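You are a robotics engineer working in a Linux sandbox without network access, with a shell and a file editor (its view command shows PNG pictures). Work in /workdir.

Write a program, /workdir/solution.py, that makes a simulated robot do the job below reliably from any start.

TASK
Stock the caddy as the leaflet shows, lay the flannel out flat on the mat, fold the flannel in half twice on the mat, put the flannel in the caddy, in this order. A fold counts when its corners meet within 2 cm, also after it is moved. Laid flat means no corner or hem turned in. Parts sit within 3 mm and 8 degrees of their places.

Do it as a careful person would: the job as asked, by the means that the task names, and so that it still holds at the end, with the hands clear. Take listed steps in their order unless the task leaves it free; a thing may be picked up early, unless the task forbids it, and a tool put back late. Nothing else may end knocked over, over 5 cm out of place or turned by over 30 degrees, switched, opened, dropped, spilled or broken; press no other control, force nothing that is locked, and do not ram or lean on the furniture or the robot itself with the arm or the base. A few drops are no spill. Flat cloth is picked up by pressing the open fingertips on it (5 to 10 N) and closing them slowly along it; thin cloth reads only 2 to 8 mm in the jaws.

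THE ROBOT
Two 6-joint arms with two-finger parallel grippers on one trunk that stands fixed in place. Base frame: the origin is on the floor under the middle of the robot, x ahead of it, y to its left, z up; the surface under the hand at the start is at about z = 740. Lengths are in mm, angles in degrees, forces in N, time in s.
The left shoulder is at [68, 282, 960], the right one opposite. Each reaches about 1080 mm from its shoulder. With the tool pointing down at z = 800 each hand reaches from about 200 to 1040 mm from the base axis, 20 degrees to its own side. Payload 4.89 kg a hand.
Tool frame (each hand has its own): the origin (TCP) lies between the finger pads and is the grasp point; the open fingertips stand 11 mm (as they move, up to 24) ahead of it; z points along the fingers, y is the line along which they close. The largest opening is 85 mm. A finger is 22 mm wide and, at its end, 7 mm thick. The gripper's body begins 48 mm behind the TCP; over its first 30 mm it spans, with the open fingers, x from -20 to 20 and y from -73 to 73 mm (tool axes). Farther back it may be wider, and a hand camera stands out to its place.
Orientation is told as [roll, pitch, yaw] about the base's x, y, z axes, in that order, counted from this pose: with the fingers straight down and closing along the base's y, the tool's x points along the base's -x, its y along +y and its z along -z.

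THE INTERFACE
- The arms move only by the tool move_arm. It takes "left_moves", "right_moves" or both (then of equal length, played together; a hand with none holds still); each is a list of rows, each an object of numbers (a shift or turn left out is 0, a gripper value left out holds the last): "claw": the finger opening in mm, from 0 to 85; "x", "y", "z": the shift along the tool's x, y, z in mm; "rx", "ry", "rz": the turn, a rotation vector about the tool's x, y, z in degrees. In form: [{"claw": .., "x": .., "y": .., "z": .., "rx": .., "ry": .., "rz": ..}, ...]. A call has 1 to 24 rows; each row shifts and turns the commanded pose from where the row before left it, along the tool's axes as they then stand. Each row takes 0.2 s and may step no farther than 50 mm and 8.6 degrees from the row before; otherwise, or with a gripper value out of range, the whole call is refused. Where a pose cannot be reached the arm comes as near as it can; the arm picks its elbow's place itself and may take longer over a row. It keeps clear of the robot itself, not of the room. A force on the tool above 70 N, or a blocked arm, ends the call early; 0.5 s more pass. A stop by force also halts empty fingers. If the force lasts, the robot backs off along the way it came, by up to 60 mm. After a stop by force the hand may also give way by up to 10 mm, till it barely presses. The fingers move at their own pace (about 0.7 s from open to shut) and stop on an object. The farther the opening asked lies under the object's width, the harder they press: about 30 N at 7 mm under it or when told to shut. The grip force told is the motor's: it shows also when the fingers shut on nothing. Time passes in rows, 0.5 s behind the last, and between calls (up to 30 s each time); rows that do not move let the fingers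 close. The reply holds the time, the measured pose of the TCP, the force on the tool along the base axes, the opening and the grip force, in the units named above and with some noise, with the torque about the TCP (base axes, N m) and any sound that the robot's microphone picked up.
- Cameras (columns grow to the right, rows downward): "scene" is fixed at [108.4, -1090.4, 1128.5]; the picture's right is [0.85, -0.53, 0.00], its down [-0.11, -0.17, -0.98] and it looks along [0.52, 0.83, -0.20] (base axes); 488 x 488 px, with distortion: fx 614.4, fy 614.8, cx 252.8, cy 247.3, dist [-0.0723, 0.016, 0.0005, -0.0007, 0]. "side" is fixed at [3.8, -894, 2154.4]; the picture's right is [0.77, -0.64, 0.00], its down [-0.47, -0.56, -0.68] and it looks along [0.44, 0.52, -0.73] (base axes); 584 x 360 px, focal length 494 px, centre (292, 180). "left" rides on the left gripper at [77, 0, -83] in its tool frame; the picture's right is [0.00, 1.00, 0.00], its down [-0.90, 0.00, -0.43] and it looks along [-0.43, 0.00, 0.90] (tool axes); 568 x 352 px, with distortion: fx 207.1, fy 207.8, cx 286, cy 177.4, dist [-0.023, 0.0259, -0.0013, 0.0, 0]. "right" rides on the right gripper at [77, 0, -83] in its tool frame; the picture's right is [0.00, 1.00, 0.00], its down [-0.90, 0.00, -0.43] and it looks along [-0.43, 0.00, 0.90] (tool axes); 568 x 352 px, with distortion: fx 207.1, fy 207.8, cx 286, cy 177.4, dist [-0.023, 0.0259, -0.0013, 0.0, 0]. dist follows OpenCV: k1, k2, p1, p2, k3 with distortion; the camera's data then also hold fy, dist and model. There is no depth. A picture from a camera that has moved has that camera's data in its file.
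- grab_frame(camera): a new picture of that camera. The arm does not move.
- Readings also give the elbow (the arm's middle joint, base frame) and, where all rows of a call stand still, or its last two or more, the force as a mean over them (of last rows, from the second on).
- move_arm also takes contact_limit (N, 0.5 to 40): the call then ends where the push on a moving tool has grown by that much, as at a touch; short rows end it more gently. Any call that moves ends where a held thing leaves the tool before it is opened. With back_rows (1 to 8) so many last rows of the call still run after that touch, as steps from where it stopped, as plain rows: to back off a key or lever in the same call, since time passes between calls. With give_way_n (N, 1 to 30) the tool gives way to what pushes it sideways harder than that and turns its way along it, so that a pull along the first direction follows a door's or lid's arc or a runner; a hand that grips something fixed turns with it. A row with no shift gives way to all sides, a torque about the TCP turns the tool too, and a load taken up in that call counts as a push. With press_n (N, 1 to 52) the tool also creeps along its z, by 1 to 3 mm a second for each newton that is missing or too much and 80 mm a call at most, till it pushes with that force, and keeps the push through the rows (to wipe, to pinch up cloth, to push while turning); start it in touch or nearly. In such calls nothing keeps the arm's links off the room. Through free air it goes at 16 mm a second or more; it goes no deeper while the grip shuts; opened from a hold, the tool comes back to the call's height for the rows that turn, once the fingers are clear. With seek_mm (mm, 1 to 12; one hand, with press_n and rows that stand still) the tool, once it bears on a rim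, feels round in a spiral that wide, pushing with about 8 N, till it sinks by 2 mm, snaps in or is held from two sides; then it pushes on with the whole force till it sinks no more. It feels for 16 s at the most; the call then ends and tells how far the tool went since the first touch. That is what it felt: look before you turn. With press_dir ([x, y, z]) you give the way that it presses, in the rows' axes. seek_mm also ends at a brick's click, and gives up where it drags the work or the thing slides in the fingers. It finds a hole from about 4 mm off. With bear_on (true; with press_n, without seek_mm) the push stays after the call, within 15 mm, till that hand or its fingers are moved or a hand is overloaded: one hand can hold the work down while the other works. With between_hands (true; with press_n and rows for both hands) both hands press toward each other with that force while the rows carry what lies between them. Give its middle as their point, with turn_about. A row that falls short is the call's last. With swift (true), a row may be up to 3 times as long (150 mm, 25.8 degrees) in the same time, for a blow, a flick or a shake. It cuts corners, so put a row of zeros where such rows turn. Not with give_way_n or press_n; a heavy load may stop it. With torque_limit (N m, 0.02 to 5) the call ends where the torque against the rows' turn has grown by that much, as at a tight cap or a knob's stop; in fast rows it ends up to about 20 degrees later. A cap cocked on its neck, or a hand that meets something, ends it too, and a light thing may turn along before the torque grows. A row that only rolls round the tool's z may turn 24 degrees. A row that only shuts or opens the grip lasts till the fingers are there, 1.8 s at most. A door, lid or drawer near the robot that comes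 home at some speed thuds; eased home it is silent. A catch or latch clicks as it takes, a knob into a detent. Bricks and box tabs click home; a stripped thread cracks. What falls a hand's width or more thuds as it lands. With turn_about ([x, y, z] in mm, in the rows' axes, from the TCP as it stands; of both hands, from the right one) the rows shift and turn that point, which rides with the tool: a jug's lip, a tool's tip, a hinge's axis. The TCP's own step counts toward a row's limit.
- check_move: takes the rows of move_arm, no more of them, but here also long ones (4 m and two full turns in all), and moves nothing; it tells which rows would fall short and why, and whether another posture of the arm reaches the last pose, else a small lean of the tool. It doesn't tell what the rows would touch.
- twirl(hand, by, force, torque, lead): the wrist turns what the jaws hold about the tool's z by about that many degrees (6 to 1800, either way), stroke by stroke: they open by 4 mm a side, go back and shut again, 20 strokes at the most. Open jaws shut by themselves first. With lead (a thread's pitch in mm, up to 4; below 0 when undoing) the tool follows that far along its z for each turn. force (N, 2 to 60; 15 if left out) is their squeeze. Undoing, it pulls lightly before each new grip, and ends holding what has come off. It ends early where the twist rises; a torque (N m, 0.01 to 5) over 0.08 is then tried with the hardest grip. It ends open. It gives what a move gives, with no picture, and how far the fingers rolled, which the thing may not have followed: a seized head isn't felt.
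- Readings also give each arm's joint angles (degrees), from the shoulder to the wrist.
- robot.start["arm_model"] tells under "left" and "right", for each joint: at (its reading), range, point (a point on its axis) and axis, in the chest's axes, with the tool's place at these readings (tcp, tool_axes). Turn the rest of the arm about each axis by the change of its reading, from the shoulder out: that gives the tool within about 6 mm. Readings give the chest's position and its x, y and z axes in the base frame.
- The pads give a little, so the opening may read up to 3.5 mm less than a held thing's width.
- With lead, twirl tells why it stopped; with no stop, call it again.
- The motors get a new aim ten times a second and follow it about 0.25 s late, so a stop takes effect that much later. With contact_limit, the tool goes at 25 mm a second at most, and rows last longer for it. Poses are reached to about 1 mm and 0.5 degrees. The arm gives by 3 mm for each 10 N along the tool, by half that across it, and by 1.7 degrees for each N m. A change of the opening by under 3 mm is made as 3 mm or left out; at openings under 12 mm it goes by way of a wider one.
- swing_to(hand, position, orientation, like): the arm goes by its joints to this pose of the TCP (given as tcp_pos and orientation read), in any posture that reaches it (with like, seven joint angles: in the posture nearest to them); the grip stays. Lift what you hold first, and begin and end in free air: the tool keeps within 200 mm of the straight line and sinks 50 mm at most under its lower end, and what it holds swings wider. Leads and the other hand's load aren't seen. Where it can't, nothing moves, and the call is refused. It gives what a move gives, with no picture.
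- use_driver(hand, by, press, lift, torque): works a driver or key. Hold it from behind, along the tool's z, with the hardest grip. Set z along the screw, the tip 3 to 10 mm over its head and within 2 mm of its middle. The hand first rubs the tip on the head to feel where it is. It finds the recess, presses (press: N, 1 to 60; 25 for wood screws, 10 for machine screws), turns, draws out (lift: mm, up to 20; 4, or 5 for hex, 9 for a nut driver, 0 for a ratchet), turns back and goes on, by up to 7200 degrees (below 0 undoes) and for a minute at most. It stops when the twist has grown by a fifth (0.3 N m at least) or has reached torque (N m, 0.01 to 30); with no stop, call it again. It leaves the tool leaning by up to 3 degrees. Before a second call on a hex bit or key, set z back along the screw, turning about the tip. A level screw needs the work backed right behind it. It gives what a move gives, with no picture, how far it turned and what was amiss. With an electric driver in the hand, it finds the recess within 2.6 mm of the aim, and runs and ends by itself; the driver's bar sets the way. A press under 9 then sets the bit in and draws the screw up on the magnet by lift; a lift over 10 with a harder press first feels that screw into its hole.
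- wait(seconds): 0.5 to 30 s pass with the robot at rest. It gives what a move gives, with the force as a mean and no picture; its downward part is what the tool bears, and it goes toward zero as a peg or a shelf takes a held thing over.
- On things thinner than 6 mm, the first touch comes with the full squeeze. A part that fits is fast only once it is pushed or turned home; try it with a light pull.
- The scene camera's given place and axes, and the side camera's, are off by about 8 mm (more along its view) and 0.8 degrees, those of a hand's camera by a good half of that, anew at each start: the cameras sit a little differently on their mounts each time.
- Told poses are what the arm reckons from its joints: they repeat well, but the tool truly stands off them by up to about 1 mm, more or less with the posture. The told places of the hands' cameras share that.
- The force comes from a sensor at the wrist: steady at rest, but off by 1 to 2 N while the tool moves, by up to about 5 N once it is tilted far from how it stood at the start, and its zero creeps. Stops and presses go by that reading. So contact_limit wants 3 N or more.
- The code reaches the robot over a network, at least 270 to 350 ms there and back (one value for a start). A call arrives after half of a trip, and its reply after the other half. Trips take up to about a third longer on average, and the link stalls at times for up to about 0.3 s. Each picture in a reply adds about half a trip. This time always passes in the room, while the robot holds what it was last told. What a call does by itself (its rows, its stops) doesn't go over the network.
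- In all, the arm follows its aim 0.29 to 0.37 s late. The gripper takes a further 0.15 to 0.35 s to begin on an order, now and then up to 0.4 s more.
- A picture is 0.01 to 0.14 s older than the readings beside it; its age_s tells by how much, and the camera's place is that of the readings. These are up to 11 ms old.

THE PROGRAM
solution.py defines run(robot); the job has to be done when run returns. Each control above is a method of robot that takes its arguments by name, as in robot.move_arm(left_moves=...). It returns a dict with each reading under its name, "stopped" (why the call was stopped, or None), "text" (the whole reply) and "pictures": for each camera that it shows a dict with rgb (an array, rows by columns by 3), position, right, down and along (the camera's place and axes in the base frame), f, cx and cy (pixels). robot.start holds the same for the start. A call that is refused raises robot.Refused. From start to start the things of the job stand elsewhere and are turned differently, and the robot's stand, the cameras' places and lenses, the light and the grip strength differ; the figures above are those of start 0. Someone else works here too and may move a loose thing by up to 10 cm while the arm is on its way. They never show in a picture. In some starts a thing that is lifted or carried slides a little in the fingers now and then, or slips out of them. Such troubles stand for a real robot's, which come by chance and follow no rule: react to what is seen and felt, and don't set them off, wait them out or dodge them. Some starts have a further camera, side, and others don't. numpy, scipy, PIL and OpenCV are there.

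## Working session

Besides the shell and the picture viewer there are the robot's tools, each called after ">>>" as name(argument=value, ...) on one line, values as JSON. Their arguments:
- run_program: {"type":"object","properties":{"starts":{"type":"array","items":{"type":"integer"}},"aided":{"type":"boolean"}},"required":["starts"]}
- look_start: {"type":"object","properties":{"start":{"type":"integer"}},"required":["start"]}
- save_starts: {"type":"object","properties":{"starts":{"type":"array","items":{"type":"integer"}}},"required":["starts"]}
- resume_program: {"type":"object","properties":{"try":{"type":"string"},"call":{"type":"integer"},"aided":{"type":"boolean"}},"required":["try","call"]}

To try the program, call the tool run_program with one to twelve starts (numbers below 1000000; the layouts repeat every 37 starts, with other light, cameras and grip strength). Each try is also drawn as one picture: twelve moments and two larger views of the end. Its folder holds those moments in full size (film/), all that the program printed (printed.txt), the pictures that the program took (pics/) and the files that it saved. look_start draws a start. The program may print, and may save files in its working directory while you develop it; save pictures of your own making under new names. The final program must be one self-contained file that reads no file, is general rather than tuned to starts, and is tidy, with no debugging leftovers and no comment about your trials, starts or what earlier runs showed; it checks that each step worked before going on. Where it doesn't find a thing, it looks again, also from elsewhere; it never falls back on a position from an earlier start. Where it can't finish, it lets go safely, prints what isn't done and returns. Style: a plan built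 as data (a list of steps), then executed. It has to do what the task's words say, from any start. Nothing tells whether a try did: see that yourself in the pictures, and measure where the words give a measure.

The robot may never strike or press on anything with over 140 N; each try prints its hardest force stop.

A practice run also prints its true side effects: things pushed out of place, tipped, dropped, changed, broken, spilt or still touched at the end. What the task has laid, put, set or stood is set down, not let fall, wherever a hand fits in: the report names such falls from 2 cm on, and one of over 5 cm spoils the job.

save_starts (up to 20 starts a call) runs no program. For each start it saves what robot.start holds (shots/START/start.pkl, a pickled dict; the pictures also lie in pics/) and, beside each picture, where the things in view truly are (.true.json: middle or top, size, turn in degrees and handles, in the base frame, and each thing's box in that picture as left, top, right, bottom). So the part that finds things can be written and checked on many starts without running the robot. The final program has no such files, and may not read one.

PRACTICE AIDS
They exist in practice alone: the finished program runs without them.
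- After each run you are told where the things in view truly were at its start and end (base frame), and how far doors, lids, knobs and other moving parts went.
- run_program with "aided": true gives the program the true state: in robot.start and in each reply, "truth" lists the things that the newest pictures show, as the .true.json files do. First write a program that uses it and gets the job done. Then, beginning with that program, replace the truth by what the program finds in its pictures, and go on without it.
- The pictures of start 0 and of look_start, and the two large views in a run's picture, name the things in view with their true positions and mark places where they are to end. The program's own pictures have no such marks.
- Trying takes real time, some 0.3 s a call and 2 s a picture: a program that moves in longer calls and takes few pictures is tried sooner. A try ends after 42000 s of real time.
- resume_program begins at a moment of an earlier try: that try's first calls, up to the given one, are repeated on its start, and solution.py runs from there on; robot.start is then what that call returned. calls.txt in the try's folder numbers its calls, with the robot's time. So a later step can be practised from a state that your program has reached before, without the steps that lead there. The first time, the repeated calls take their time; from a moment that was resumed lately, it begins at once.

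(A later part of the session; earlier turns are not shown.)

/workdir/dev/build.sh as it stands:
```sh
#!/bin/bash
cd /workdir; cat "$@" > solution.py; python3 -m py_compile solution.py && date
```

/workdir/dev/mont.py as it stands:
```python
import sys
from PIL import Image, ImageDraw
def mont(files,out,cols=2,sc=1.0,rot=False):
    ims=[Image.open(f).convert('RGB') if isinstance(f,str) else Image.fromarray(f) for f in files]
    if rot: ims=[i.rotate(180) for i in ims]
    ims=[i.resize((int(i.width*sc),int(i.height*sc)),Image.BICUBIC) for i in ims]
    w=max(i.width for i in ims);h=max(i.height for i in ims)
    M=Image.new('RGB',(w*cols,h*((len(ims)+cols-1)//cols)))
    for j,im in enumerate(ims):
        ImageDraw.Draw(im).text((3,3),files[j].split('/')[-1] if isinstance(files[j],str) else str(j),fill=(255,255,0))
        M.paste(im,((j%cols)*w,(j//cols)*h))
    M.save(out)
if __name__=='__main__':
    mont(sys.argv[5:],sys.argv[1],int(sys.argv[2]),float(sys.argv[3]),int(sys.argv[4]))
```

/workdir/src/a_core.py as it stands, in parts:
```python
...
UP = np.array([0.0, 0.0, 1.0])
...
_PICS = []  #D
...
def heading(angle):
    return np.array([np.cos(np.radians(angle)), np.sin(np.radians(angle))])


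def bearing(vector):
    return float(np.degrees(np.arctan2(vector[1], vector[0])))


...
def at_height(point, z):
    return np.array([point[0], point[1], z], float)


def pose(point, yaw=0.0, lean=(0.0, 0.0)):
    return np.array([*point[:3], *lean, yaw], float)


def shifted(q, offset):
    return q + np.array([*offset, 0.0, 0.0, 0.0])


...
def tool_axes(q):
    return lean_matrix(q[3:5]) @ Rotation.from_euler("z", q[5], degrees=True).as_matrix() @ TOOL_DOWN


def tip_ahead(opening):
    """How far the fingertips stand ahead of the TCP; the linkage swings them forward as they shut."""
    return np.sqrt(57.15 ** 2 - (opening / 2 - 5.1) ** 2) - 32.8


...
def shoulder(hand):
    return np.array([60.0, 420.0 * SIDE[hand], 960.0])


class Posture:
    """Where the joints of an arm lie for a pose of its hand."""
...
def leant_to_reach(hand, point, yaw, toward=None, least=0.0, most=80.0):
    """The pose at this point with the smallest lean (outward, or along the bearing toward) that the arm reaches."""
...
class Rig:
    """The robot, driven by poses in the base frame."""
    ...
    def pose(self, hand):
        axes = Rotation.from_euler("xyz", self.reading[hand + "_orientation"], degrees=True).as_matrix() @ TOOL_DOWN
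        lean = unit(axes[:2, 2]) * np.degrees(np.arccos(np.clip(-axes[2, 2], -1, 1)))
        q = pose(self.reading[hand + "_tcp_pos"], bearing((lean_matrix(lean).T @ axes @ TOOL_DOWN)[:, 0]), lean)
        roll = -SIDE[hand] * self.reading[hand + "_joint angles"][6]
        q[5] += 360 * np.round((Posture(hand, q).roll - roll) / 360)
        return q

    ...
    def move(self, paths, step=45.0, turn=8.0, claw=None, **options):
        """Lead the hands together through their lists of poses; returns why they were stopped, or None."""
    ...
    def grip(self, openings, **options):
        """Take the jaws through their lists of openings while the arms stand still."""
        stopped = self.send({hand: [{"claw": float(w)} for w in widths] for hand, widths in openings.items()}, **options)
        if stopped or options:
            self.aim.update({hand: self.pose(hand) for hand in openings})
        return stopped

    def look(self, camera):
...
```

```bash
cd /workdir && for s in 0 3 14 8 17 1; do echo "=== $s"; grep -v "^   t" runs/007_start$s/log.txt | cut -c1-200; done
```

```text
=== 0
   pic 0 left [[791, 393, 751], [718, 330, 743], [642, 215, 743], [773, 291, 744]] 803.0 0.18
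heap tip [649. 211.] [0.9 0.5]
   pic 1 left [[791, 393, 751], [718, 330, 743], [642, 215, 743], [773, 291, 744]] 803.0 0.18
   pic 2 left [[790, 393, 751], [718, 330, 743], [641, 218, 744], [773, 291, 744]] 800.0 0.18
   pic 3 right [[683, 197, 902], [736, 195, 979], [675, 176, 1238], [700, 136, 1106]] 1277.0 0.08
rough low [673.9 189.  937.8]
   pic 4 right [[684, 199, 902], [737, 196, 979], [675, 176, 1238], [699, 137, 1106]] 1277.0 0.08
   pic 5 right [[685, 200, 902], [737, 196, 980], [675, 176, 1238], [699, 137, 1106]] 1277.0 0.08
tip [662.6 178.2 936.6] 0.84 grip [670.2 165.4 949.7] 0.85 length 335.65
   pic 6 right [[685, 201, 902], [737, 197, 980], [675, 176, 1238], [699, 138, 1106]] 1277.0 0.08
   pic 7 right [[695, 191, 902], [738, 197, 980], [675, 176, 1238], [699, 138, 1106]] 1277.0 0.07
   pic 8 scene [[695, 191, 902], [738, 195, 980], [675, 176, 1238], [698, 137, 1106]] 1277.0 0.07
   pic 9 scene [[683, 166, 1204], [693, 168, 1098], [665, 372, 1093], [653, 194, 1029]] 1301.0 0.17
   pic 10 left [[681, 167, 1204], [692, 181, 1095], [717, 213, 949], [618, 188, 1033]] 1301.0 0.11
view -100 length 221.0 tip [ 616.4  189.4 1052.8] out 69.75
   pic 11 left [[681, 167, 1204], [692, 181, 1095], [717, 213, 949], [618, 187, 1033]] 1301.0 0.1
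view -78 length 226.0 tip [ 615.4  162.4 1051.8] out 71.17
   pic 12 left [[681, 167, 1204], [692, 181, 1095], [717, 213, 949], [618, 187, 1033]] 1301.0 0.1
view -56 length 213.0 tip [ 635.8  143.8 1049.8] out 59.4
pairs (array([ 616.9,  190. , 1048. ]), np.float64(4.397728073800234)) (array([ 616.9,  191.6, 1038.7]), np.float64(4.06600390677882))
   pic 13 left [[681, 167, 1204], [692, 180, 1095], [717, 212, 949], [618, 186, 1033]] 1301.0 0.11
   pic 14 left [[680, 168, 1203], [696, 179, 1095], [715, 213, 948], [610, 194, 1032]] 1301.0 0.1
span 221.57
   pic 15 scene [[680, 168, 1203], [696, 179, 1095], [715, 213, 948], [610, 194, 1032]] 1301.0 0.1
   pic 16 scene [[787, 115, 1025], [784, 130, 911], [797, 274, 791], [792, 358, 1084]] 1117.0 0.15
   pic 17 left [[621, 106, 743], [810, 147, 744], [891, 322, 743], [579, 341, 741]] 807.0 0.63
D [810. 147. 744.] [-0.8  0.5]
   ASTRAY left [793.2 157.8 768.8   0.   -0.  -32.8] ['left hand out of reach, approached as far as the arm can: row 8 (row 8: the arm would meet the other arm; short by 12.0 mm and 1.0 degrees)', "le
   pic 18 left [[621, 106, 743], [810, 147, 744], [891, 322, 743], [579, 341, 741]] 807.0 0.63
   pic 19 left [[621, 106, 743], [810, 147, 744], [891, 322, 743], [579, 341, 741]] 807.0 0.63
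   pic 20 scene [[793, 119, 1027], [839, 151, 904], [852, 157, 759], [718, 165, 844]] 1114.0 0.11
   pic 21 left [[632, 100, 742], [810, 186, 763], [985, 169, 741], [778, 161, 743]] 792.0 0.39
   pic 22 right [[632, 100, 742], [810, 186, 763], [985, 169, 741], [778, 161, 743]] 792.0 0.39
   pic 23 left [[632, 100, 743], [810, 188, 759], [984, 169, 741], [778, 161, 743]] 791.0 0.4
=== 3
   pic 0 left [[806, 266, 753], [748, 191, 743], [727, 62, 743], [804, 160, 743]] 800.0 0.18
heap tip [776.  51.] [-0.4  0.9]
   pic 1 left [[806, 266, 753], [748, 191, 743], [727, 62, 743], [804, 160, 743]] 799.0 0.19
   pic 2 left [[805, 265, 753], [747, 191, 743], [728, 61, 749], [804, 165, 743]] 799.0 0.17
   pic 3 right [[688, 101, 951], [663, 90, 993], [707, 94, 1190], [697, 51, 1155]] 1279.0 0.09
rough low [672.9  93.7 951.7]
   pic 4 right [[687, 101, 951], [663, 89, 993], [707, 94, 1190], [697, 50, 1155]] 1279.0 0.09
   pic 5 right [[688, 100, 951], [663, 89, 993], [707, 94, 1190], [697, 51, 1155]] 1279.0 0.09
tip [681.9 102.7 952.7] 0.16 grip [672.1 122.  967.3] 0.07 length 318.65
   pic 6 right [[681, 103, 951], [671, 102, 994], [707, 93, 1190], [691, 50, 1153]] 1279.0 0.09
   pic 7 right [[671, 121, 952], [656, 106, 993], [707, 93, 1190], [693, 51, 1154]] 1279.0 0.08
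   pic 8 scene [[671, 121, 952], [656, 106, 993], [707, 93, 1190], [693, 51, 1154]] 1279.0 0.08
   ASTRAY left [ 685.   260.8 1119.8    0.     0.   -45. ] ["left joints allow a turn about the tool's z of: [130.0, -210.0]", "right joints allow a turn about the tool's z of: [180.0, -160.0]"]
   pic 9 scene [[672, 68, 1253], [664, 49, 1028], [696, 213, 1126], [625, 191, 1130]] 1288.0 0.13
   pic 10 left [[672, 67, 1253], [649, 53, 1031], [624, 59, 914], [723, 46, 1027]] 1289.0 0.09
view -100 length 333.0 tip [608.3  90.4 933.5] out 77.33
   pic 11 left [[672, 67, 1253], [650, 52, 1031], [632, 50, 914], [725, 48, 1027]] 1289.0 0.09
view -78 length 334.0 tip [619.2  63.3 930.4] out 66.8
   pic 12 left [[672, 67, 1253], [650, 52, 1031], [630, 51, 914], [725, 47, 1027]] 1289.0 0.09
view -56 length 332.0 tip [642.2  49.1 932. ] out 50.96
pairs (array([620.4, 116.2, 936.9]), np.float64(0.08289573570044236)) (array([620.1, 100.2, 936.9]), np.float64(1.8603297567953399))
   pic 13 left [[672, 67, 1253], [650, 51, 1031], [631, 51, 914], [725, 47, 1027]] 1289.0 0.09
   pic 14 left [[672, 67, 1253], [651, 52, 1031], [636, 63, 911], [725, 47, 1027]] 1289.0 0.08
span 318.61
   pic 15 scene [[672, 67, 1253], [651, 52, 1031], [635, 63, 911], [725, 47, 1027]] 1289.0 0.08
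   pic 16 scene [[792, 18, 1077], [783, 158, 854], [782, 372, 1022], [827, 218, 893]] 1105.0 0.22
   pic 17 left [[608, 18, 774], [856, 160, 744], [641, 387, 743], [819, 228, 752]] 798.0 0.45
D [856. 160. 744.] [-1.   0.3]
   pic 18 left [[608, 18, 773], [856, 160, 744], [641, 387, 743], [819, 228, 752]] 798.0 0.45
   pic 19 left [[608, 19, 774], [854, 159, 754], [661, 389, 743], [820, 215, 749]] 798.0 0.4
   ASTRAY right [ 799.9   27.7 1089.8    6.8    4.1   50. ] ["left joints allow a turn about the tool's z of: [120.0, -220.0]", "right joints allow a turn about the tool's z of: [200.0, -140.0]"]
   ASTRAY left [ 802.  301. 1090.    0.    0.  -50.] ["left joints allow a turn about the tool's z of: [120.0, -220.0]", "right joints allow a turn about the tool's z of: [200.0, -140.0]"]
   pic 20 scene [[790, 24, 1077], [812, 280, 1073], [774, 301, 797], [805, 50, 890]] 1105.0 0.13
   ASTRAY right [617.  29. 769.   0.   0.  50.] ["left joints allow a turn about the tool's z of: [120.0, -220.0]", "right joints allow a turn about the tool's z of: [190.0, -150.0]"]
   pic 21 left [[611, 24, 757], [629, 288, 759], [869, 331, 745], [744, 105, 743]] 782.0 0.59
   pic 22 right [[611, 24, 757], [629, 288, 759], [869, 331, 745], [744, 105, 743]] 782.0 0.59
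   ASTRAY left [597. 321. 829.   0.   0. -50.] ["left joints allow a turn about the tool's z of: [120.0, -230.0]", "right joints allow a turn about the tool's z of: [190.0, -150.0]"]
   ASTRAY right [599.7  14.2 848.7   0.1   0.8  50.2] ["left joints allow a turn about the tool's z of: [120.0, -230.0]", "right joints allow a turn about the tool's z of: [190.0, -150.0]"]
   pic 23 left [[644, 46, 743], [626, 293, 770], [867, 331, 745], [744, 105, 743]] 772.0 0.63
=== 14
   pic 0 left [[814, 535, 763], [750, 480, 743], [666, 360, 743], [806, 437, 743]] 808.0 0.19
heap tip [666. 363.] [0.9 0.4]
   pic 1 left [[814, 535, 763], [750, 480, 743], [666, 360, 743], [806, 437, 743]] 807.0 0.19
   pic 2 left [[814, 535, 763], [750, 480, 743], [670, 365, 761], [806, 437, 743]] 808.0 0.18
   pic 3 right [[708, 317, 917], [695, 259, 998], [675, 276, 1282], [699, 242, 1122]] 1283.0 0.09
rough low [675.6 285.1 922.5]
   pic 4 right [[708, 317, 917], [694, 259, 998], [675, 277, 1282], [699, 242, 1122]] 1284.0 0.09
   pic 5 right [[708, 316, 917], [695, 259, 998], [675, 277, 1283], [699, 241, 1123]] 1284.0 0.09
tip [714.  359.7 938.2] 24.49 grip [665.5 283.9 950. ] 16.9 length 344.64
   pic 6 right [[708, 316, 917], [695, 259, 997], [675, 277, 1282], [699, 241, 1122]] 1283.0 0.1
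   pic 7 right [[708, 316, 917], [695, 259, 998], [675, 276, 1282], [699, 241, 1122]] 1283.0 0.09
   pic 8 scene [[708, 316, 917], [695, 259, 998], [675, 276, 1282], [699, 241, 1122]] 1283.0 0.09
=== 8
   pic 0 left [[884, 495, 754], [864, 398, 743], [881, 261, 743], [936, 411, 743]] 810.0 0.18
heap tip [885. 265.] [0.2 1. ]
   pic 1 left [[884, 495, 754], [864, 398, 743], [881, 261, 743], [936, 411, 743]] 810.0 0.18
   pic 2 left [[884, 495, 755], [864, 398, 743], [888, 266, 754], [936, 411, 743]] 810.0 0.17
   ASTRAY left [ 734.4  277.1 1293.     2.    -0.4    0. ] ["left joints allow a turn about the tool's z of: [170.0, -170.0]"]
   pic 3 right [[802, 270, 862], [735, 286, 1007], [727, 276, 1276], [794, 323, 1004]] 1286.0 0.09
rough low [768.1 248.1 899.4]
   pic 4 right [[799, 272, 862], [732, 279, 1007], [727, 276, 1276], [786, 325, 1004]] 1286.0 0.09
   pic 5 right [[799, 272, 862], [733, 281, 1007], [727, 276, 1276], [788, 324, 1004]] 1286.0 0.09
tip [774.2 240.3 942.5] 9.49 grip [794.2 291.9 966.4] 11.33 length 333.48
   pic 6 right [[815, 285, 864], [759, 307, 1009], [727, 276, 1276], [829, 320, 1013]] 1286.0 0.08
   pic 7 right [[808, 304, 863], [787, 302, 1015], [727, 276, 1276], [830, 334, 1016]] 1286.0 0.06
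   pic 8 scene [[808, 304, 863], [787, 302, 1015], [727, 276, 1276], [830, 334, 1016]] 1286.0 0.06
   pic 9 scene [[712, 244, 1162], [725, 286, 1276], [727, 471, 1104], [769, 284, 1195]] 1307.0 0.12
   pic 10 left [[713, 245, 1162], [724, 285, 1276], [742, 337, 1022], [762, 295, 1191]] 1308.0 0.09
=== 17
   pic 0 left [[824, 407, 750], [771, 324, 743], [766, 214, 743], [836, 295, 743]] 810.0 0.17
heap tip [769. 213.] [0.5 0.9]
   pic 1 left [[824, 407, 750], [771, 324, 743], [766, 214, 743], [836, 295, 743]] 811.0 0.17
   pic 2 left [[824, 407, 751], [771, 324, 743], [766, 214, 743], [836, 295, 743]] 810.0 0.16
   ASTRAY left [ 685.  227. 1293.    0.    0.    0.] ["left joints allow a turn about the tool's z of: [180.0, -170.0]"]
   pic 3 right [[766, 265, 939], [691, 237, 940], [685, 259, 1128], [691, 196, 1141]] 1275.0 0.1
rough low [706.6 208.9 969. ]
   pic 4 right [[763, 263, 938], [688, 233, 940], [687, 258, 1128], [691, 194, 1141]] 1275.0 0.1
   pic 5 right [[761, 263, 938], [686, 233, 940], [688, 257, 1128], [691, 194, 1142]] 1275.0 0.1
tip [748.3 234.5 968.2] 1.5 grip [718.8 216.9 983.7] 1.81 length 310.16
   pic 6 right [[765, 256, 938], [697, 240, 939], [688, 260, 1129], [687, 197, 1142]] 1275.0 0.1
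   pic 7 right [[775, 258, 940], [727, 224, 937], [689, 261, 1130], [690, 198, 1141]] 1275.0 0.09
   pic 8 scene [[775, 258, 940], [727, 224, 937], [690, 261, 1130], [690, 198, 1141]] 1275.0 0.09
   pic 9 scene [[710, 200, 1195], [662, 211, 1221], [640, 297, 1107], [737, 290, 1065]] 1301.0 0.16
   pic 10 left [[713, 203, 1194], [665, 206, 1222], [630, 218, 1099], [694, 206, 1033]] 1301.0 0.11
=== 1
   pic 0 left [[851, 435, 763], [825, 343, 743], [818, 210, 743], [904, 341, 743]] 807.0 0.18
heap tip [856. 201.] [-0.5  0.9]
   pic 1 left [[851, 435, 763], [825, 343, 743], [818, 210, 743], [904, 341, 743]] 807.0 0.18
   pic 2 left [[851, 434, 763], [825, 343, 743], [837, 222, 746], [904, 341, 743]] 806.0 0.18
   pic 3 right [[671, 189, 912], [717, 200, 987], [720, 166, 1276], [772, 157, 1100]] 1281.0 0.1
rough low [695.3 222.4 907.3]
   pic 4 right [[670, 189, 912], [716, 202, 987], [720, 166, 1276], [770, 156, 1099]] 1281.0 0.1
   pic 5 right [[670, 189, 912], [716, 201, 987], [720, 166, 1276], [769, 155, 1099]] 1281.0 0.1
tip [699.6 195.4 930.3] 16.53 grip [703.4 190.1 943. ] 16.95 length 342.86
   pic 6 right [[702, 218, 916], [723, 203, 988], [719, 166, 1276], [775, 157, 1101]] 1281.0 0.09
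   pic 7 right [[715, 200, 915], [717, 207, 988], [720, 166, 1276], [764, 155, 1098]] 1281.0 0.07
   pic 8 scene [[715, 200, 915], [717, 207, 988], [720, 166, 1276], [764, 155, 1098]] 1281.0 0.07
   pic 9 scene [[727, 169, 1231], [752, 142, 1082], [719, 388, 1101], [725, 241, 1027]] 1300.0 0.14
   ASTRAY left [ 735.   434.7 1148.2    0.     0.   -45. ] ["left joints allow a turn about the tool's z of: [110.0, -230.0]"]
   pic 10 left [[727, 169, 1232], [718, 150, 1083], [758, 191, 930], [724, 164, 1022]] 1301.0 0.11
view -100 length 321.0 tip [ 650.1  192.  1020.2] out 86.78
   pic 11 left [[727, 169, 1232], [718, 149, 1083], [757, 194, 930], [725, 165, 1022]] 1301.0 0.11
view -78 length 324.0 tip [ 644.1  157.  1029.2] out 93.56
   pic 12 left [[727, 169, 1232], [718, 149, 1083], [757, 193, 930], [725, 165, 1022]] 1301.0 0.11
view -56 length 322.0 tip [ 662.3  127.1 1037.7] out 88.37
pairs (array([ 647.6,  187.3, 1022. ]), np.float64(0.9040815892530091)) (array([ 646.7,  180.2, 1024.5]), np.float64(0.09341914745757655))
   pic 13 left [[727, 169, 1232], [719, 149, 1083], [757, 193, 930], [727, 164, 1022]] 1301.0 0.11
   pic 14 left [[727, 169, 1232], [719, 150, 1083], [760, 194, 930], [739, 172, 1023]] 1301.0 0.09
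span 237.6
   pic 15 scene [[727, 170, 1232], [719, 150, 1083], [760, 194, 930], [739, 172, 1023]] 1301.0 0.09
   pic 16 scene [[835, 117, 1052], [848, 107, 898], [818, 392, 898], [855, 349, 993]] 1120.0 0.16
   pic 17 left [[655, 112, 753], [885, 127, 743], [833, 414, 743], [735, 374, 745]] 813.0 0.57
D [885. 127. 743.] [-0.8  0.7]
   pic 18 left [[655, 112, 753], [885, 127, 743], [833, 414, 743], [735, 374, 745]] 813.0 0.57
   pic 19 left [[655, 112, 753], [879, 132, 743], [833, 414, 743], [735, 375, 744]] 813.0 0.57
   ASTRAY left [ 842.6  401.  1090.     0.     0.   -50. ] ["left joints allow a turn about the tool's z of: [110.0, -230.0]", "right joints allow a turn about the tool's z of: [190.0, -150.0]"]
   pic 20 scene [[832, 123, 1090], [851, 388, 1061], [848, 380, 771], [874, 110, 807]] 1104.0 0.1
   pic 21 left [[667, 132, 781], [675, 396, 745], [939, 440, 752], [945, 131, 746]] 781.0 0.9
   pic 22 right [[667, 132, 781], [675, 396, 745], [939, 440, 752], [945, 131, 746]] 781.0 0.9
   ASTRAY left [647. 421. 829.   0.   0. -50.] ["left joints allow a turn about the tool's z of: [110.0, -240.0]", "right joints allow a turn about the tool's z of: [190.0, -150.0]"]
   pic 23 left [[631, 133, 741], [650, 427, 769], [936, 442, 752], [943, 132, 746]] 769.0 0.98
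```

```bash
cd /workdir && cat > dev/pm.py <<'EOF'
import sys,pickle
sys.path.insert(0,'/workdir/dev')
from mont import mont
import numpy as np
from PIL import Image, ImageDraw
def show(run,idx,out='v/a.png',cols=3,sc=0.8):
    P=pickle.load(open(f'/workdir/runs/{run}/pics.pkl','rb'))
    ims=[]
    for i in idx:
        if i>=len(P): continue
        im=Image.fromarray(P[i]['rgb'])
        if P[i]['cam'] in('left','right'): im=im.rotate(180)
        ImageDraw.Draw(im).text((3,15),f"{i} {P[i]['cam']}",fill=(255,0,0))
        ims.append(np.array(im))
    mont(ims,out,cols,sc)
if __name__=='__main__':
    a=sys.argv
    idx=[]
    for t in a[2].split(','):
        if '-' in t: x,y=t.split('-'); idx+=list(range(int(x),int(y)+1))
        else: idx.append(int(t))
    show(a[1],idx,a[5] if len(a)>5 else 'v/a.png',int(a[3]) if len(a)>3 else 3,float(a[4]) if len(a)>4 else 0.8)
EOF
python3 dev/pm.py 007_start0 3-14 3 0.9
```

```text
(no output)
```

View /workdir/v/a.png

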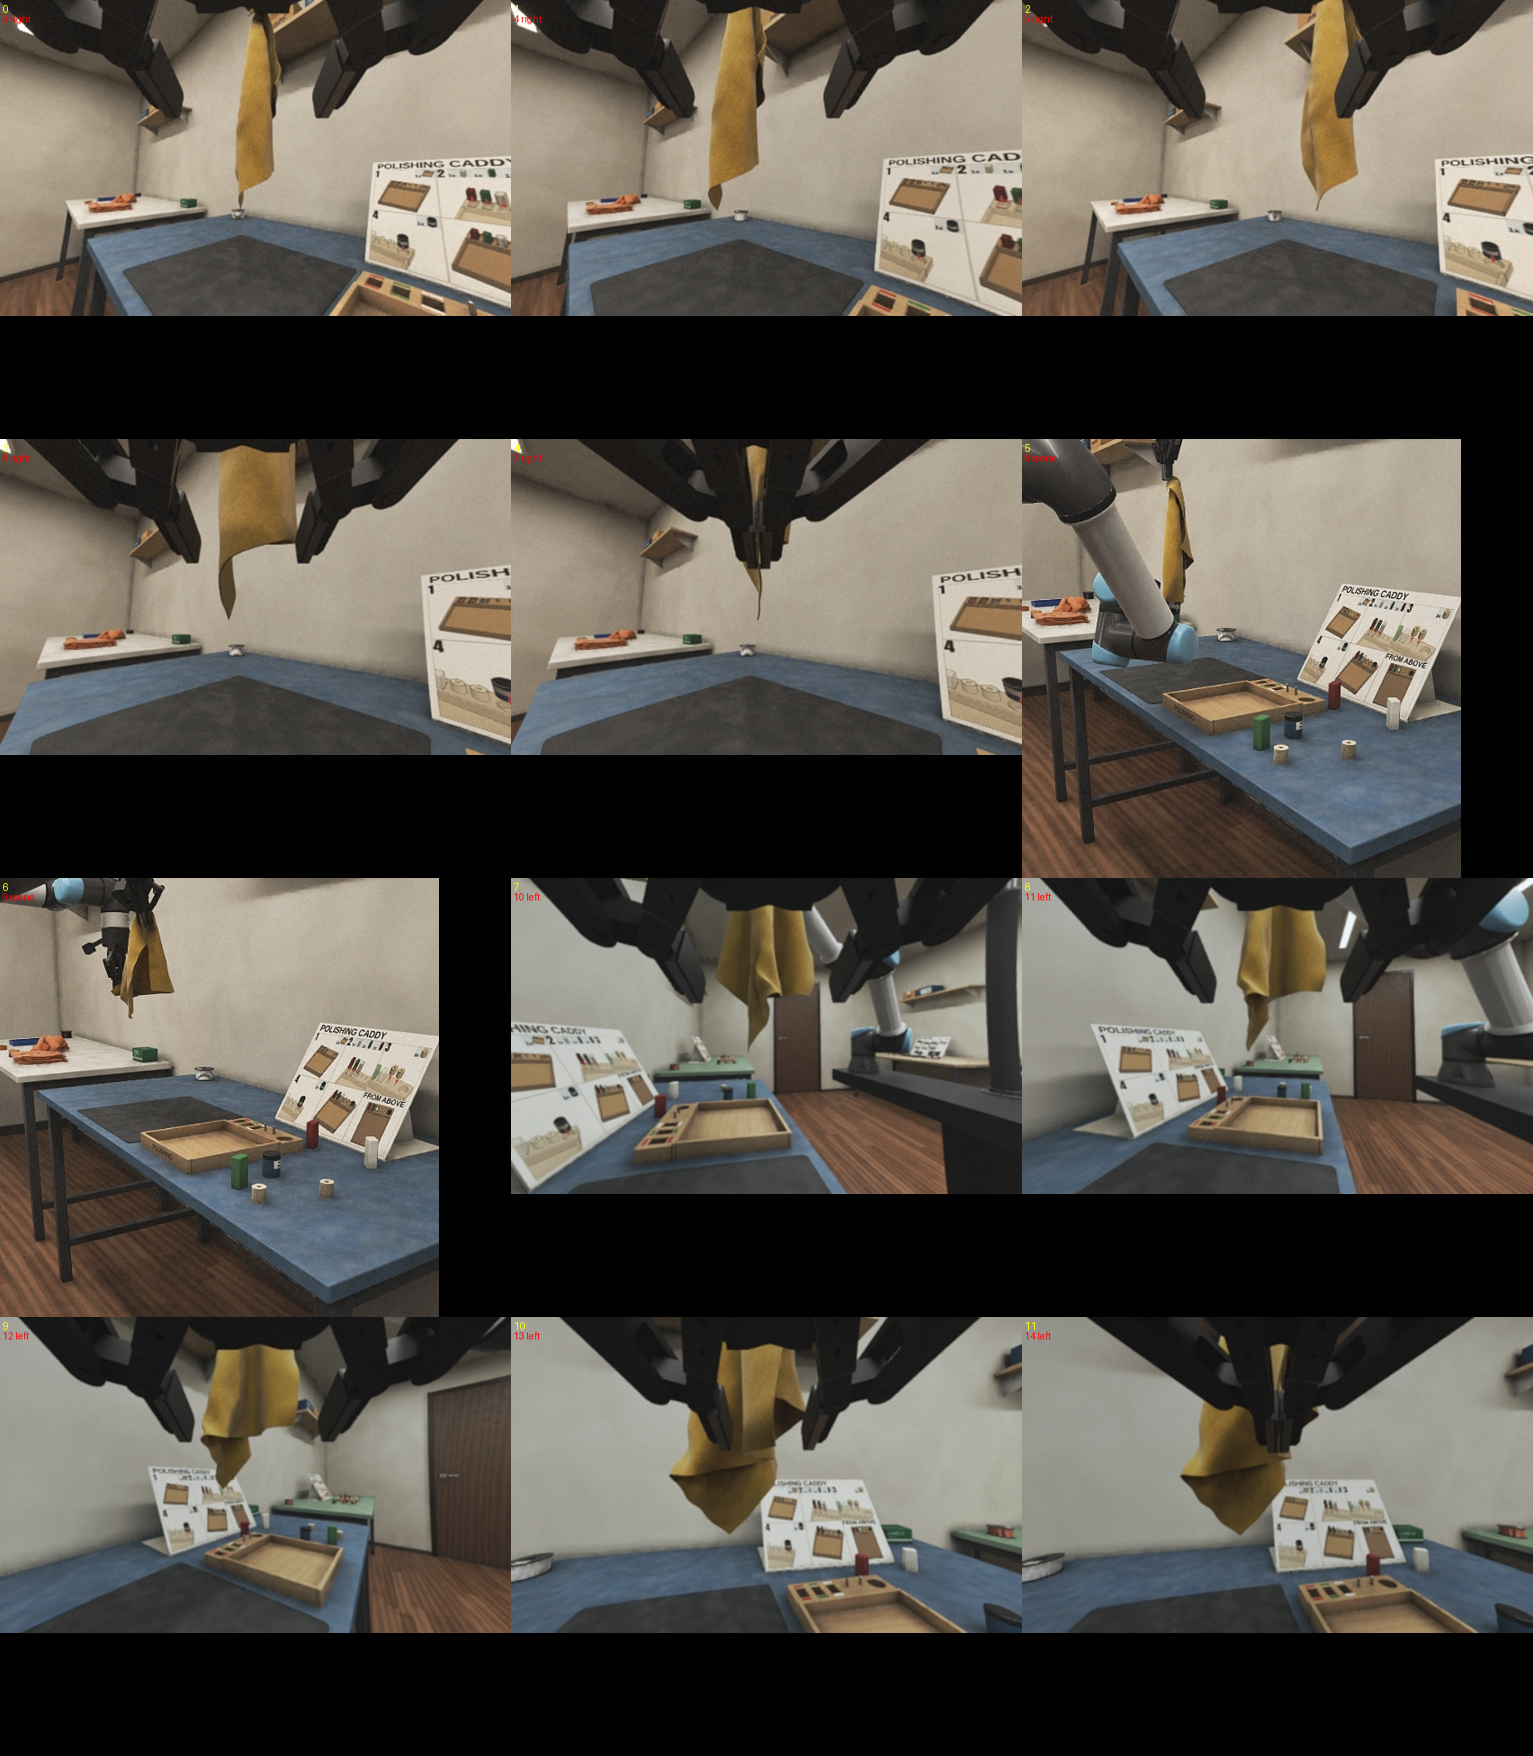

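```bash
cd /workdir && python3 dev/pm.py 007_start1 10,13,14,16-23 3 0.9; tail -12 runs/007_start1/calls.txt | cut -c1-150; grep "^   t" runs/007_start1/log.txt | tail -12 | cut -c1-220
```

```text
44 94.3 s move_arm
45 94.6 s grab_frame
46 98.2 s move_arm
47 100.0 s move_arm
48 100.3 s grab_frame
49 104.6 s move_arm
50 104.9 s grab_frame
51 105.4 s grab_frame
52 109.0 s move_arm
53 110.4 s move_arm
54 113.9 s move_arm
55 114.2 s grab_frame
   t 75.9 w 40 n 15   R [668.5 128.6 785.2   0.2  -0.1  49.8] F[0.5 0.4 0.3] o1.9 g9.6 L [666.2 361.7 785.7  -0.1   0.2 -50.2] F[0.7 0.2 0. ] o2.8 g5.2
   t 78.6 w 37 n 1   L [667.3 361.6 784.8  -0.1   0.2 -50.2] F[0.2 0.2 0.3] o40.0 g0.1
   t 80.1 w 21 n 2   L [646.7 380.7 844.9   0.    0.1 -50.2] F[ 0.   0.4 -0.3] o40.0 g0.1
   t 82.5 w 25 n 7   L [ 822.3  304.  1082.2    0.     0.4   -0.1] F[-0.2  0.1 -0.6] o85.2 g0.0
   t 86.0 w 36 n 10   L [869.1 140.1 768.1   0.1   0.2 -41.6] F[-0.1  0.2 -0.1] o50.5 g0.0
   t 94.3 w 66 n 7 {'press_n': 7, 'press_dir': [np.float64(-0.0), np.float64(-0.0), np.float64(1.0)]}  L [871.4 141.9 767.2   0.5   0.5 -41.4] F[3.7 3.3 6.7] o5.9 g3.3
   t 98.2 w 20 n 11   R [ 726.2  125.8 1105.8    7.8    6.1   49.9] F[ 0.3  2.4 -1. ] o1.9 g8.7 L [ 728.6  383.3 1101.3   -0.5   -0.5  -49.8] F[ 0.2 -2.5 -0.1] o2.5 g29.9
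   t 100.0 w 10 n 3   R [ 835.5  126.2 1088.    21.    14.9   50.3] F[ 0.2  9.4 -1.6] o2.5 g9.8 L [ 843.   397.6 1085.8   -0.6   -0.9  -49.8] F[ 0.4 -9.6  1. ] o2.5 g30.0
   t 104.6 w 28 n 16   R [667.5 131.1 770.5   0.1   0.3  50.2] F[-0.6 10.7 -0.3] o2.5 g10.7 L [667.6 405.5 769.3   0.5  -0.1 -50. ] F[ 2.1 -9.7  1.8] o2.5 g30.0
   t 109.0 w 23 n 1   L [666.6 404.1 769.9   0.5  -0.5 -49.9] F[ 0.1  0.2 -0.5] o40.3 g0.0 R [666.9 133.5 771.7   0.    0.6  50.4] F[ 0.3  0.2 -0.2] o40.0 g0.1
   t 110.4 w 9 n 2   L [648.2 428.1 828.2   0.4   0.5 -50.4] F[ 0.1  0.3 -0.5] o40.3 g0.1 R [648.  107.7 848.8   0.2   0.2  49.9] F[ 0.3  0.7 -0.6] o40.0 g0.2
   t 113.9 w 9 n 8   L [ 825.2  305.3 1080.6   -0.4    0.1    0.1] F[-0.3  0.4 -1.2] o84.9 g0.1
```

View /workdir/v/a.png

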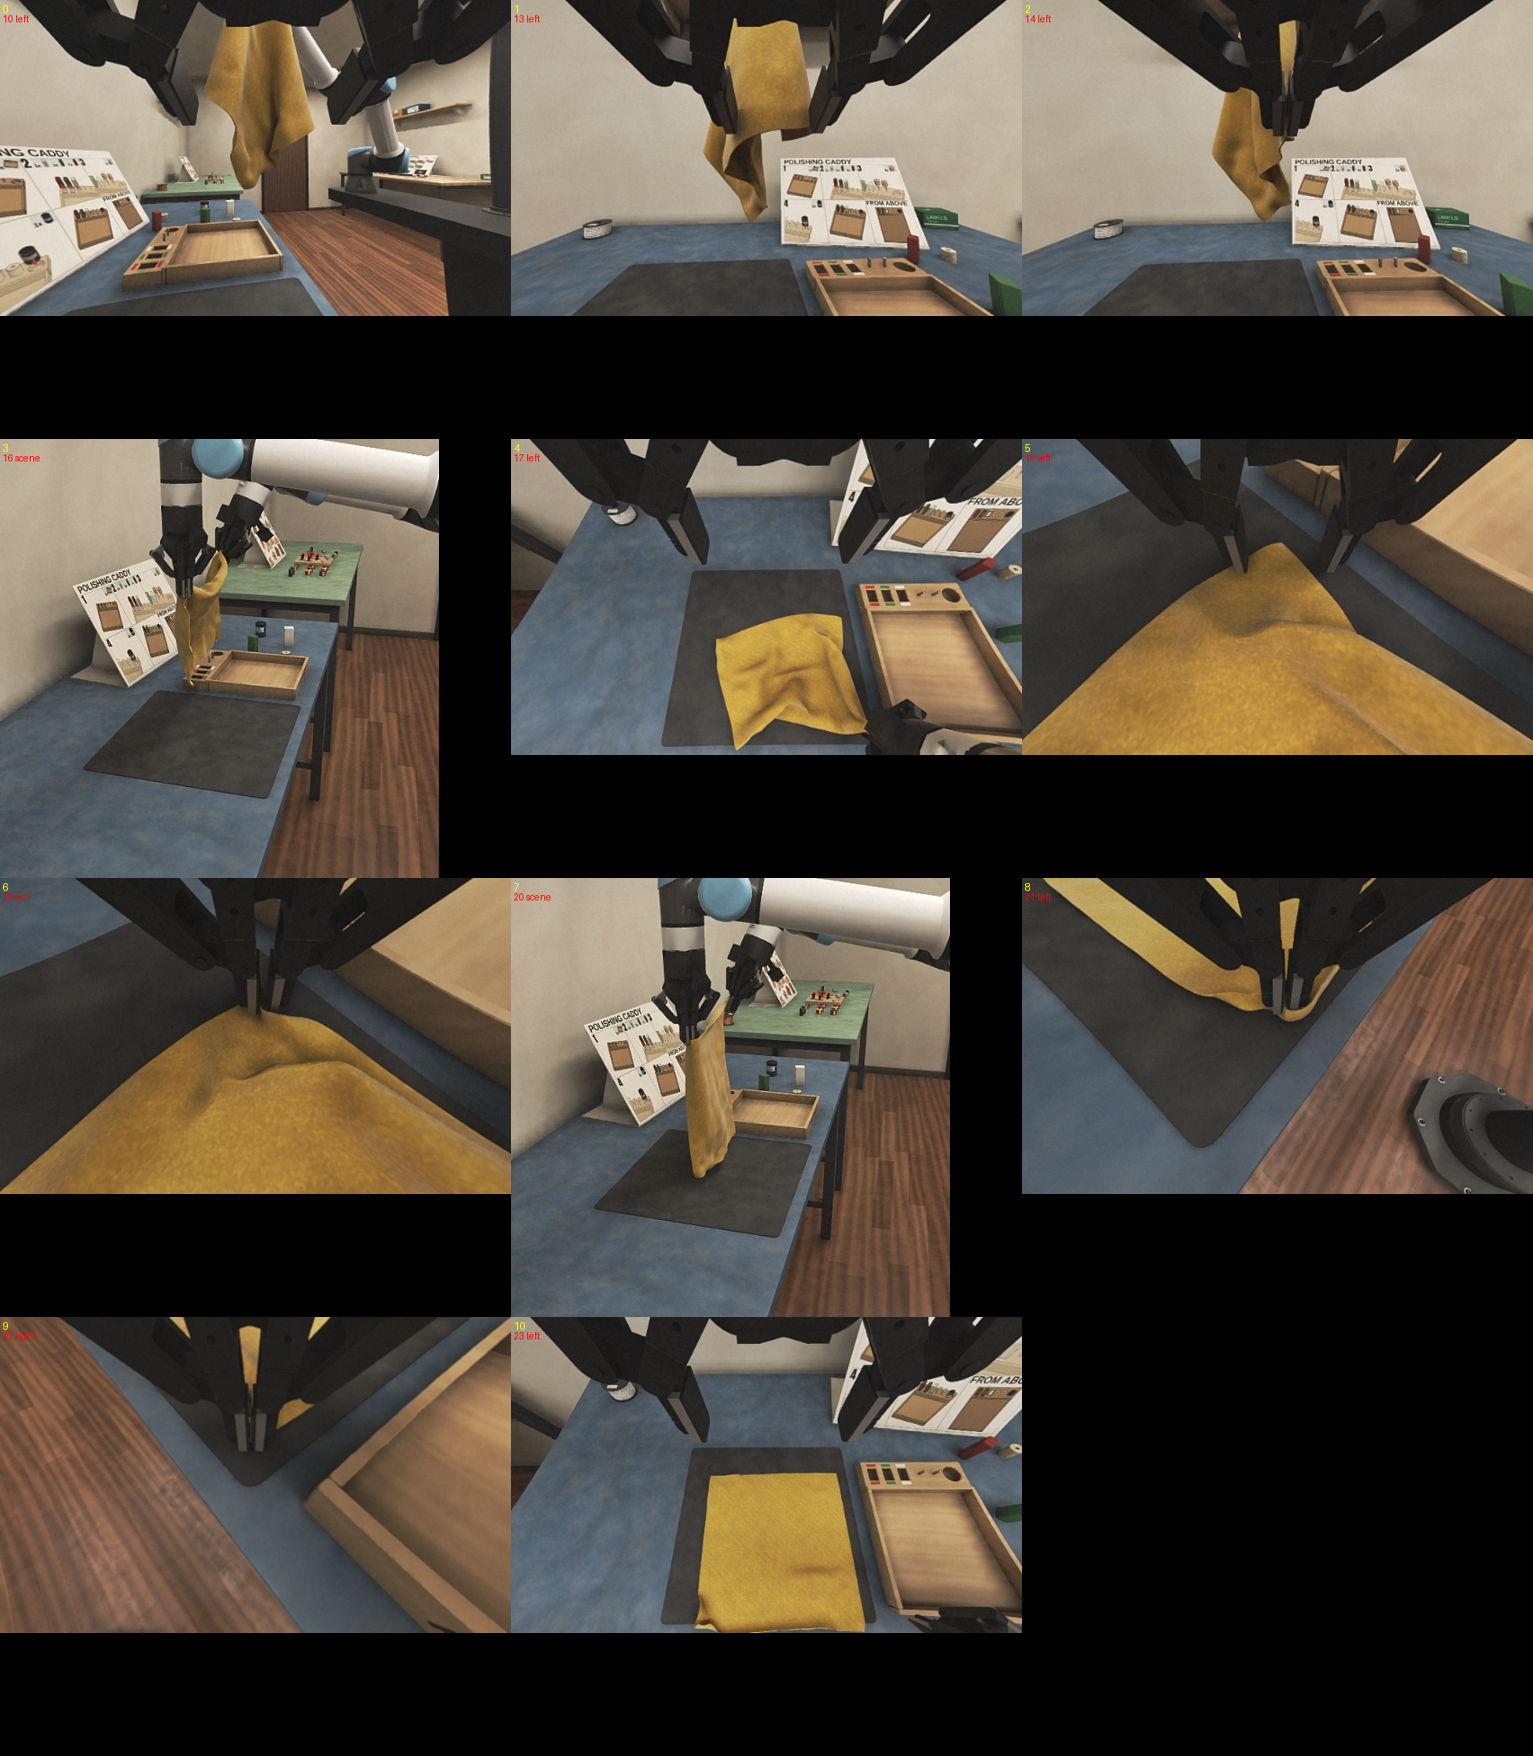

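```bash
cd /workdir && cat > dev/xc.py <<'EOF'


def truth_of(rig, cam="scene"):
    rig.look(cam)
    fl = [t for t in _PICS[-1]["truth"] if t["name"] == "flannel"]
    return np.array(fl[0]["own_corners"]) if fl else None


def tip_pose(hand, point, yaw, opening=0.0, least=0.0, lean=None):
    """Pose with the fingertips at the point."""
    for tilt in np.arange(least, 82, 2.0):
        q = pose(point, yaw, tilt * heading(bearing(point - shoulder(hand))) if lean is None else lean)
        q = shifted(q, -tip_ahead(opening) * tool_axes(q)[:, 2])
        if Posture(hand, q).spare >= 10 or lean is not None:
            break
    return q


def overview(rig, mat, h=340):
    paths = {"left": [leant_to_reach("left", mat + [-10, 0, h], 0.0)], "right": [pose((600, -100, 950))]}
    rig.move(paths, claw={"left": 85})
    return truth_of(rig, "left")


def run(robot):
    robot.start.update(robot.wait(seconds=0.5))
    try:
        job(Rig(robot))
    finally:
        pickle.dump(_PICS, open("pics.pkl", "wb"))
EOF
cat > dev/exp2.py <<'EOF'


def job(rig):
    mat = np.array([833., 305, 742])
    # relax, move 25 in x is not possible; release by combing outward
    rig.move({"left": [shifted(rig.aim["left"], (0, -3, 0))], "right": [shifted(rig.aim["right"], (0, 3, 0))]})
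    rig.grip({"left": [12], "right": [12]})
    truth_of(rig, "left")
    rig.move({"left": [shifted(rig.aim["left"], (-30, 30, 0)), shifted(rig.aim["left"], (-35, 35, 80))],
              "right": [shifted(rig.aim["right"], (-30, -30, 0)), shifted(rig.aim["right"], (-35, -35, 80))]}, step=20)
    cs = overview(rig, mat)
    nr, nl = cs[np.argmin(cs @ [1, 1, 0])], cs[np.argmin(cs @ [1, -1, 0])]
    fr, fl = cs[np.argmax(cs @ [1, -1, 0])], cs[np.argmax(cs @ [1, 1, 0])]
    # pinch (c): closing along x, outer finger on the mat
    W = 44
    pr, pl = at_height(nr[:2] + [8, 13], 748), at_height(nl[:2] + [8, -13], 748)
    r, l = tip_pose("right", pr, 90.0, W), tip_pose("left", pl, -90.0, W)
    rig.move({"right": [shifted(r, 90 * UP), r], "left": [shifted(l, 90 * UP), l]}, claw={"left": W, "right": W})
    rig.look("left"), rig.look("right")
    rows = [W] * 4 + [W / 2, 0, 0]
    rig.grip({"left": rows, "right": rows}, press_n=7)
    rig.look("left"), rig.look("right")
    def both(p, q):
        return tip_pose("right", p, 90.0), tip_pose("left", q, -90.0)
    tr, tl = at_height(fr[:2] + [-8, 13], 752), at_height(fl[:2] + [-8, -13], 752)
    way = [both(pr + [15, 0, 40], pl + [15, 0, 40]), both((pr + tr) / 2 + 125 * UP, (pl + tl) / 2 + 125 * UP)]
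    rig.move({"right": [w[0] for w in way], "left": [w[1] for w in way]}, step=30)
    rig.look("left"), rig.look("right"), rig.look("scene")
    way = [both(tr + [-25, 0, 30], tl + [-25, 0, 30]), both(tr, tl)]
    rig.move({"right": [w[0] for w in way], "left": [w[1] for w in way]}, step=30)
    rig.look("left"), rig.look("right")
    rig.grip({"left": [14], "right": [14]})
    rig.look("left"), rig.look("right")
    way = [both(tr + [30, 0, 0], tl + [30, 0, 0]), both(tr + [30, 0, 70], tl + [30, 0, 70])]
    rig.move({"right": [w[0] for w in way], "left": [w[1] for w in way]}, step=20)
    overview(rig, mat)
EOF
dev/build.sh src/a_core.py src/c_see.py dev/xc.py dev/exp2.py
```

```text
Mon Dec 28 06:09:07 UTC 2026
```

>>> resume_program(try="007_start1", call=51, aided=true)

```text
start 1: the program ran to its end; ended at 147 s after 26 calls; force stops 0; side effects: none; picture: runs/008_start1/film.png
truly, at the start (base frame, mm): red compound stick middle [997.0, -211.0, 771.0], turned 40.0 degrees; green compound stick middle [843.0, -218.0, 771.0], turned 55.0 degrees; white compound stick middle [751.0, -326.0, 771.0], turned 105.0 degrees; felt drum middle [999.0, -302.0, 754.0], turned 20.0 degrees; felt drum middle [736.0, -191.0, 754.0], turned 3.0 degrees; polish pot middle [859.0, -400.0, 764.0], turned 156.0 degrees; flannel middle [847.0, 331.0, 765.0], its own corners [[851.0, 435.0, 763.0], [825.0, 343.0, 743.0], [818.0, 210.0, 743.0], [904.0, 341.0, 743.0]], 18% lying open; mat top [833.0, 305.0, 742.0], turned -90.0 degrees; caddy top [781.0, -40.0, 746.0], turned -90.0 degrees
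truly, at the end (base frame, mm): red compound stick middle [997.0, -211.0, 771.0], turned 40.0 degrees; green compound stick middle [843.0, -218.0, 771.0], turned 55.0 degrees; white compound stick middle [751.0, -326.0, 771.0], turned 105.0 degrees; felt drum middle [999.0, -302.0, 754.0], turned 20.0 degrees; felt drum middle [736.0, -191.0, 754.0], turned 3.0 degrees; polish pot middle [859.0, -400.0, 764.0], turned 156.0 degrees; flannel middle [797.0, 334.0, 748.0], its own corners [[638.0, 313.0, 743.0], [901.0, 442.0, 743.0], [893.0, 464.0, 745.0], [872.0, 152.0, 746.0]], 57% lying open; mat top [833.0, 305.0, 742.0], turned -90.0 degrees; caddy top [781.0, -40.0, 746.0], turned -90.0 degrees; polishing caddy middle [813.0, -40.0, 764.0], turned -90.0 degrees
```

```bash
cd /workdir; cut -c1-230 runs/008_start1/log.txt; python3 dev/pm.py 008_start1 0-13 3 0.9
```

```text
   t 108.0 w 9 n 1   L [667.6 404.4 769.1   0.4   0.2 -50.1] F[ 0.9 -5.2  1.8] o2.5 g30.0 R [668.1 132.7 769.6   0.1   0.2  50.1] F[-0.4  6.5  0. ] o1.9 g8.8
   t 110.5 w 21 n 1   L [667.5 403.6 769.2   0.4  -0.2 -49.9] F[ 0.   0.2 -0.8] o12.4 g0.1 R [667.8 133.7 769.8   0.    0.4  50.2] F[0.4 0.5 0.2] o12.1 g0.1
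   pic 0 left [[672, 137, 783], [673, 394, 745], [938, 441, 752], [944, 132, 746]] 783.0 0.94
   t 113.7 w 12 n 8   L [633.8 440.3 848.4  -0.    0.5 -50.3] F[-0.1  0.3 -1.3] o12.4 g0.3 R [633.1  96.5 848.9   0.    0.4  50.2] F[-0.2  0.2 -0.2] o12.1 g0.0
   t 117.2 w 10 n 8   L [ 825.6  304.2 1078.4   -0.5    0.7   -0.3] F[-0.1  0.8 -0.6] o85.2 g0.0 R [ 599.7 -101.8  949.3   -0.1   -0.2   -0.1] F[ 0.  -0.1  0.2] o12.1 g0.1
   pic 1 left [[600, 175, 716], [657, 426, 749], [896, 471, 752], [900, 162, 746]] 764.0 0.91
   t 121.8 w 9 n 14   R [609.6 185.5 768.5   0.1  -0.   89.8] F[0.3 0.2 0.2] o44.0 g0.0 L [665.8 416.9 769.1  -0.4   0.7 -90. ] F[-0.1  0.4 -0.2] o44.3 g0.0
   pic 2 left [[599, 175, 717], [655, 433, 744], [896, 471, 752], [900, 162, 746]] 758.0 0.91
   pic 3 right [[599, 175, 716], [655, 433, 744], [896, 471, 752], [900, 162, 746]] 758.0 0.91
   t 126.5 w 22 n 7 {'press_n': 7}  L [666.4 417.2 770.9  -0.2   0.9 -90.2] F[1.  1.2 7.7] o5.6 g18.7 R [608.1 185.7 759.8   0.1  -0.1  89.7] F[-4.2 -0.1  6. ] o0.0 g24.0
   pic 4 left [[613, 179, 685], [661, 432, 746], [889, 462, 752], [872, 152, 746]] 761.0 0.84
   pic 5 right [[614, 179, 685], [661, 432, 746], [889, 462, 752], [872, 152, 746]] 761.0 0.84
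   t 130.2 w 18 n 8   R [750.6 180.1 895.9   3.    2.7  90. ] F[ 0.1 -0.1  0.3] o0.0 g23.9 L [776.1 435.3 894.3  -0.2  -0.2 -90.2] F[-0.4  0.3 -1. ] o1.6 g30.1
   pic 6 left [[595, 262, 729], [788, 444, 863], [889, 462, 752], [872, 152, 746]] 875.0 0.68
   pic 7 right [[595, 262, 729], [788, 444, 863], [889, 462, 752], [872, 152, 746]] 875.0 0.68
   pic 8 scene [[595, 262, 729], [788, 444, 863], [889, 462, 752], [872, 152, 746]] 875.0 0.68
   t 134.3 w 19 n 7   R [884.4 168.3 770.7  21.1  15.3  90.1] F[ 0.7 -0.8 -0.6] o0.0 g24.1 L [887.6 457.4 774.9  -0.3  -0.1 -90.2] F[-4.   0.4  8.6] o1.9 g30.0
   pic 9 left [[638, 313, 743], [893, 457, 743], [891, 464, 742], [872, 152, 746]] 770.0 0.56
   pic 10 right [[638, 313, 743], [893, 457, 743], [891, 464, 742], [872, 152, 746]] 770.0 0.56
   t 139.2 w 21 n 1   L [887.9 456.5 775.8  -0.2  -0.2 -90.2] F[-0.3  0.6 -0.8] o13.6 g0.1 R [884.5 168.6 770.4  21.1  15.3  90.1] F[ 0.6 -1.  -0.6] o13.9 g0.1
   pic 11 left [[638, 313, 743], [895, 451, 744], [893, 464, 746], [872, 152, 746]] 769.0 0.57
   pic 12 right [[638, 313, 743], [895, 451, 744], [893, 464, 746], [872, 152, 746]] 769.0 0.57
   t 142.3 w 9 n 6   R [912.7 166.9 838.   27.9  19.1  90.1] F[ 1.2 -1.4 -0.7] o13.9 g0.0 L [917.4 456.6 839.5  -0.2  -0.2 -90.2] F[-0.3  1.1 -0.8] o13.6 g0.1
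   ASTRAY left [918.  458.  846.1   0.    0.  -90. ] ["left joints allow a turn about the tool's z of: [70.0, -270.0]", "right joints allow a turn about the tool's z of: [230.0, -110.0]"]
   t 146.0 w 4 n 13   L [ 823.4  304.3 1082.3   -0.3   -0.     0.3] F[-0.3  0.8 -1.1] o85.2 g0.2 R [601.2 -99.4 946.9   0.   -0.1   0.1] F[0.3 0.4 0. ] o13.9 g0.0
   pic 13 left [[638, 313, 743], [901, 442, 743], [893, 464, 745], [872, 152, 746]] 771.0 0.57
```

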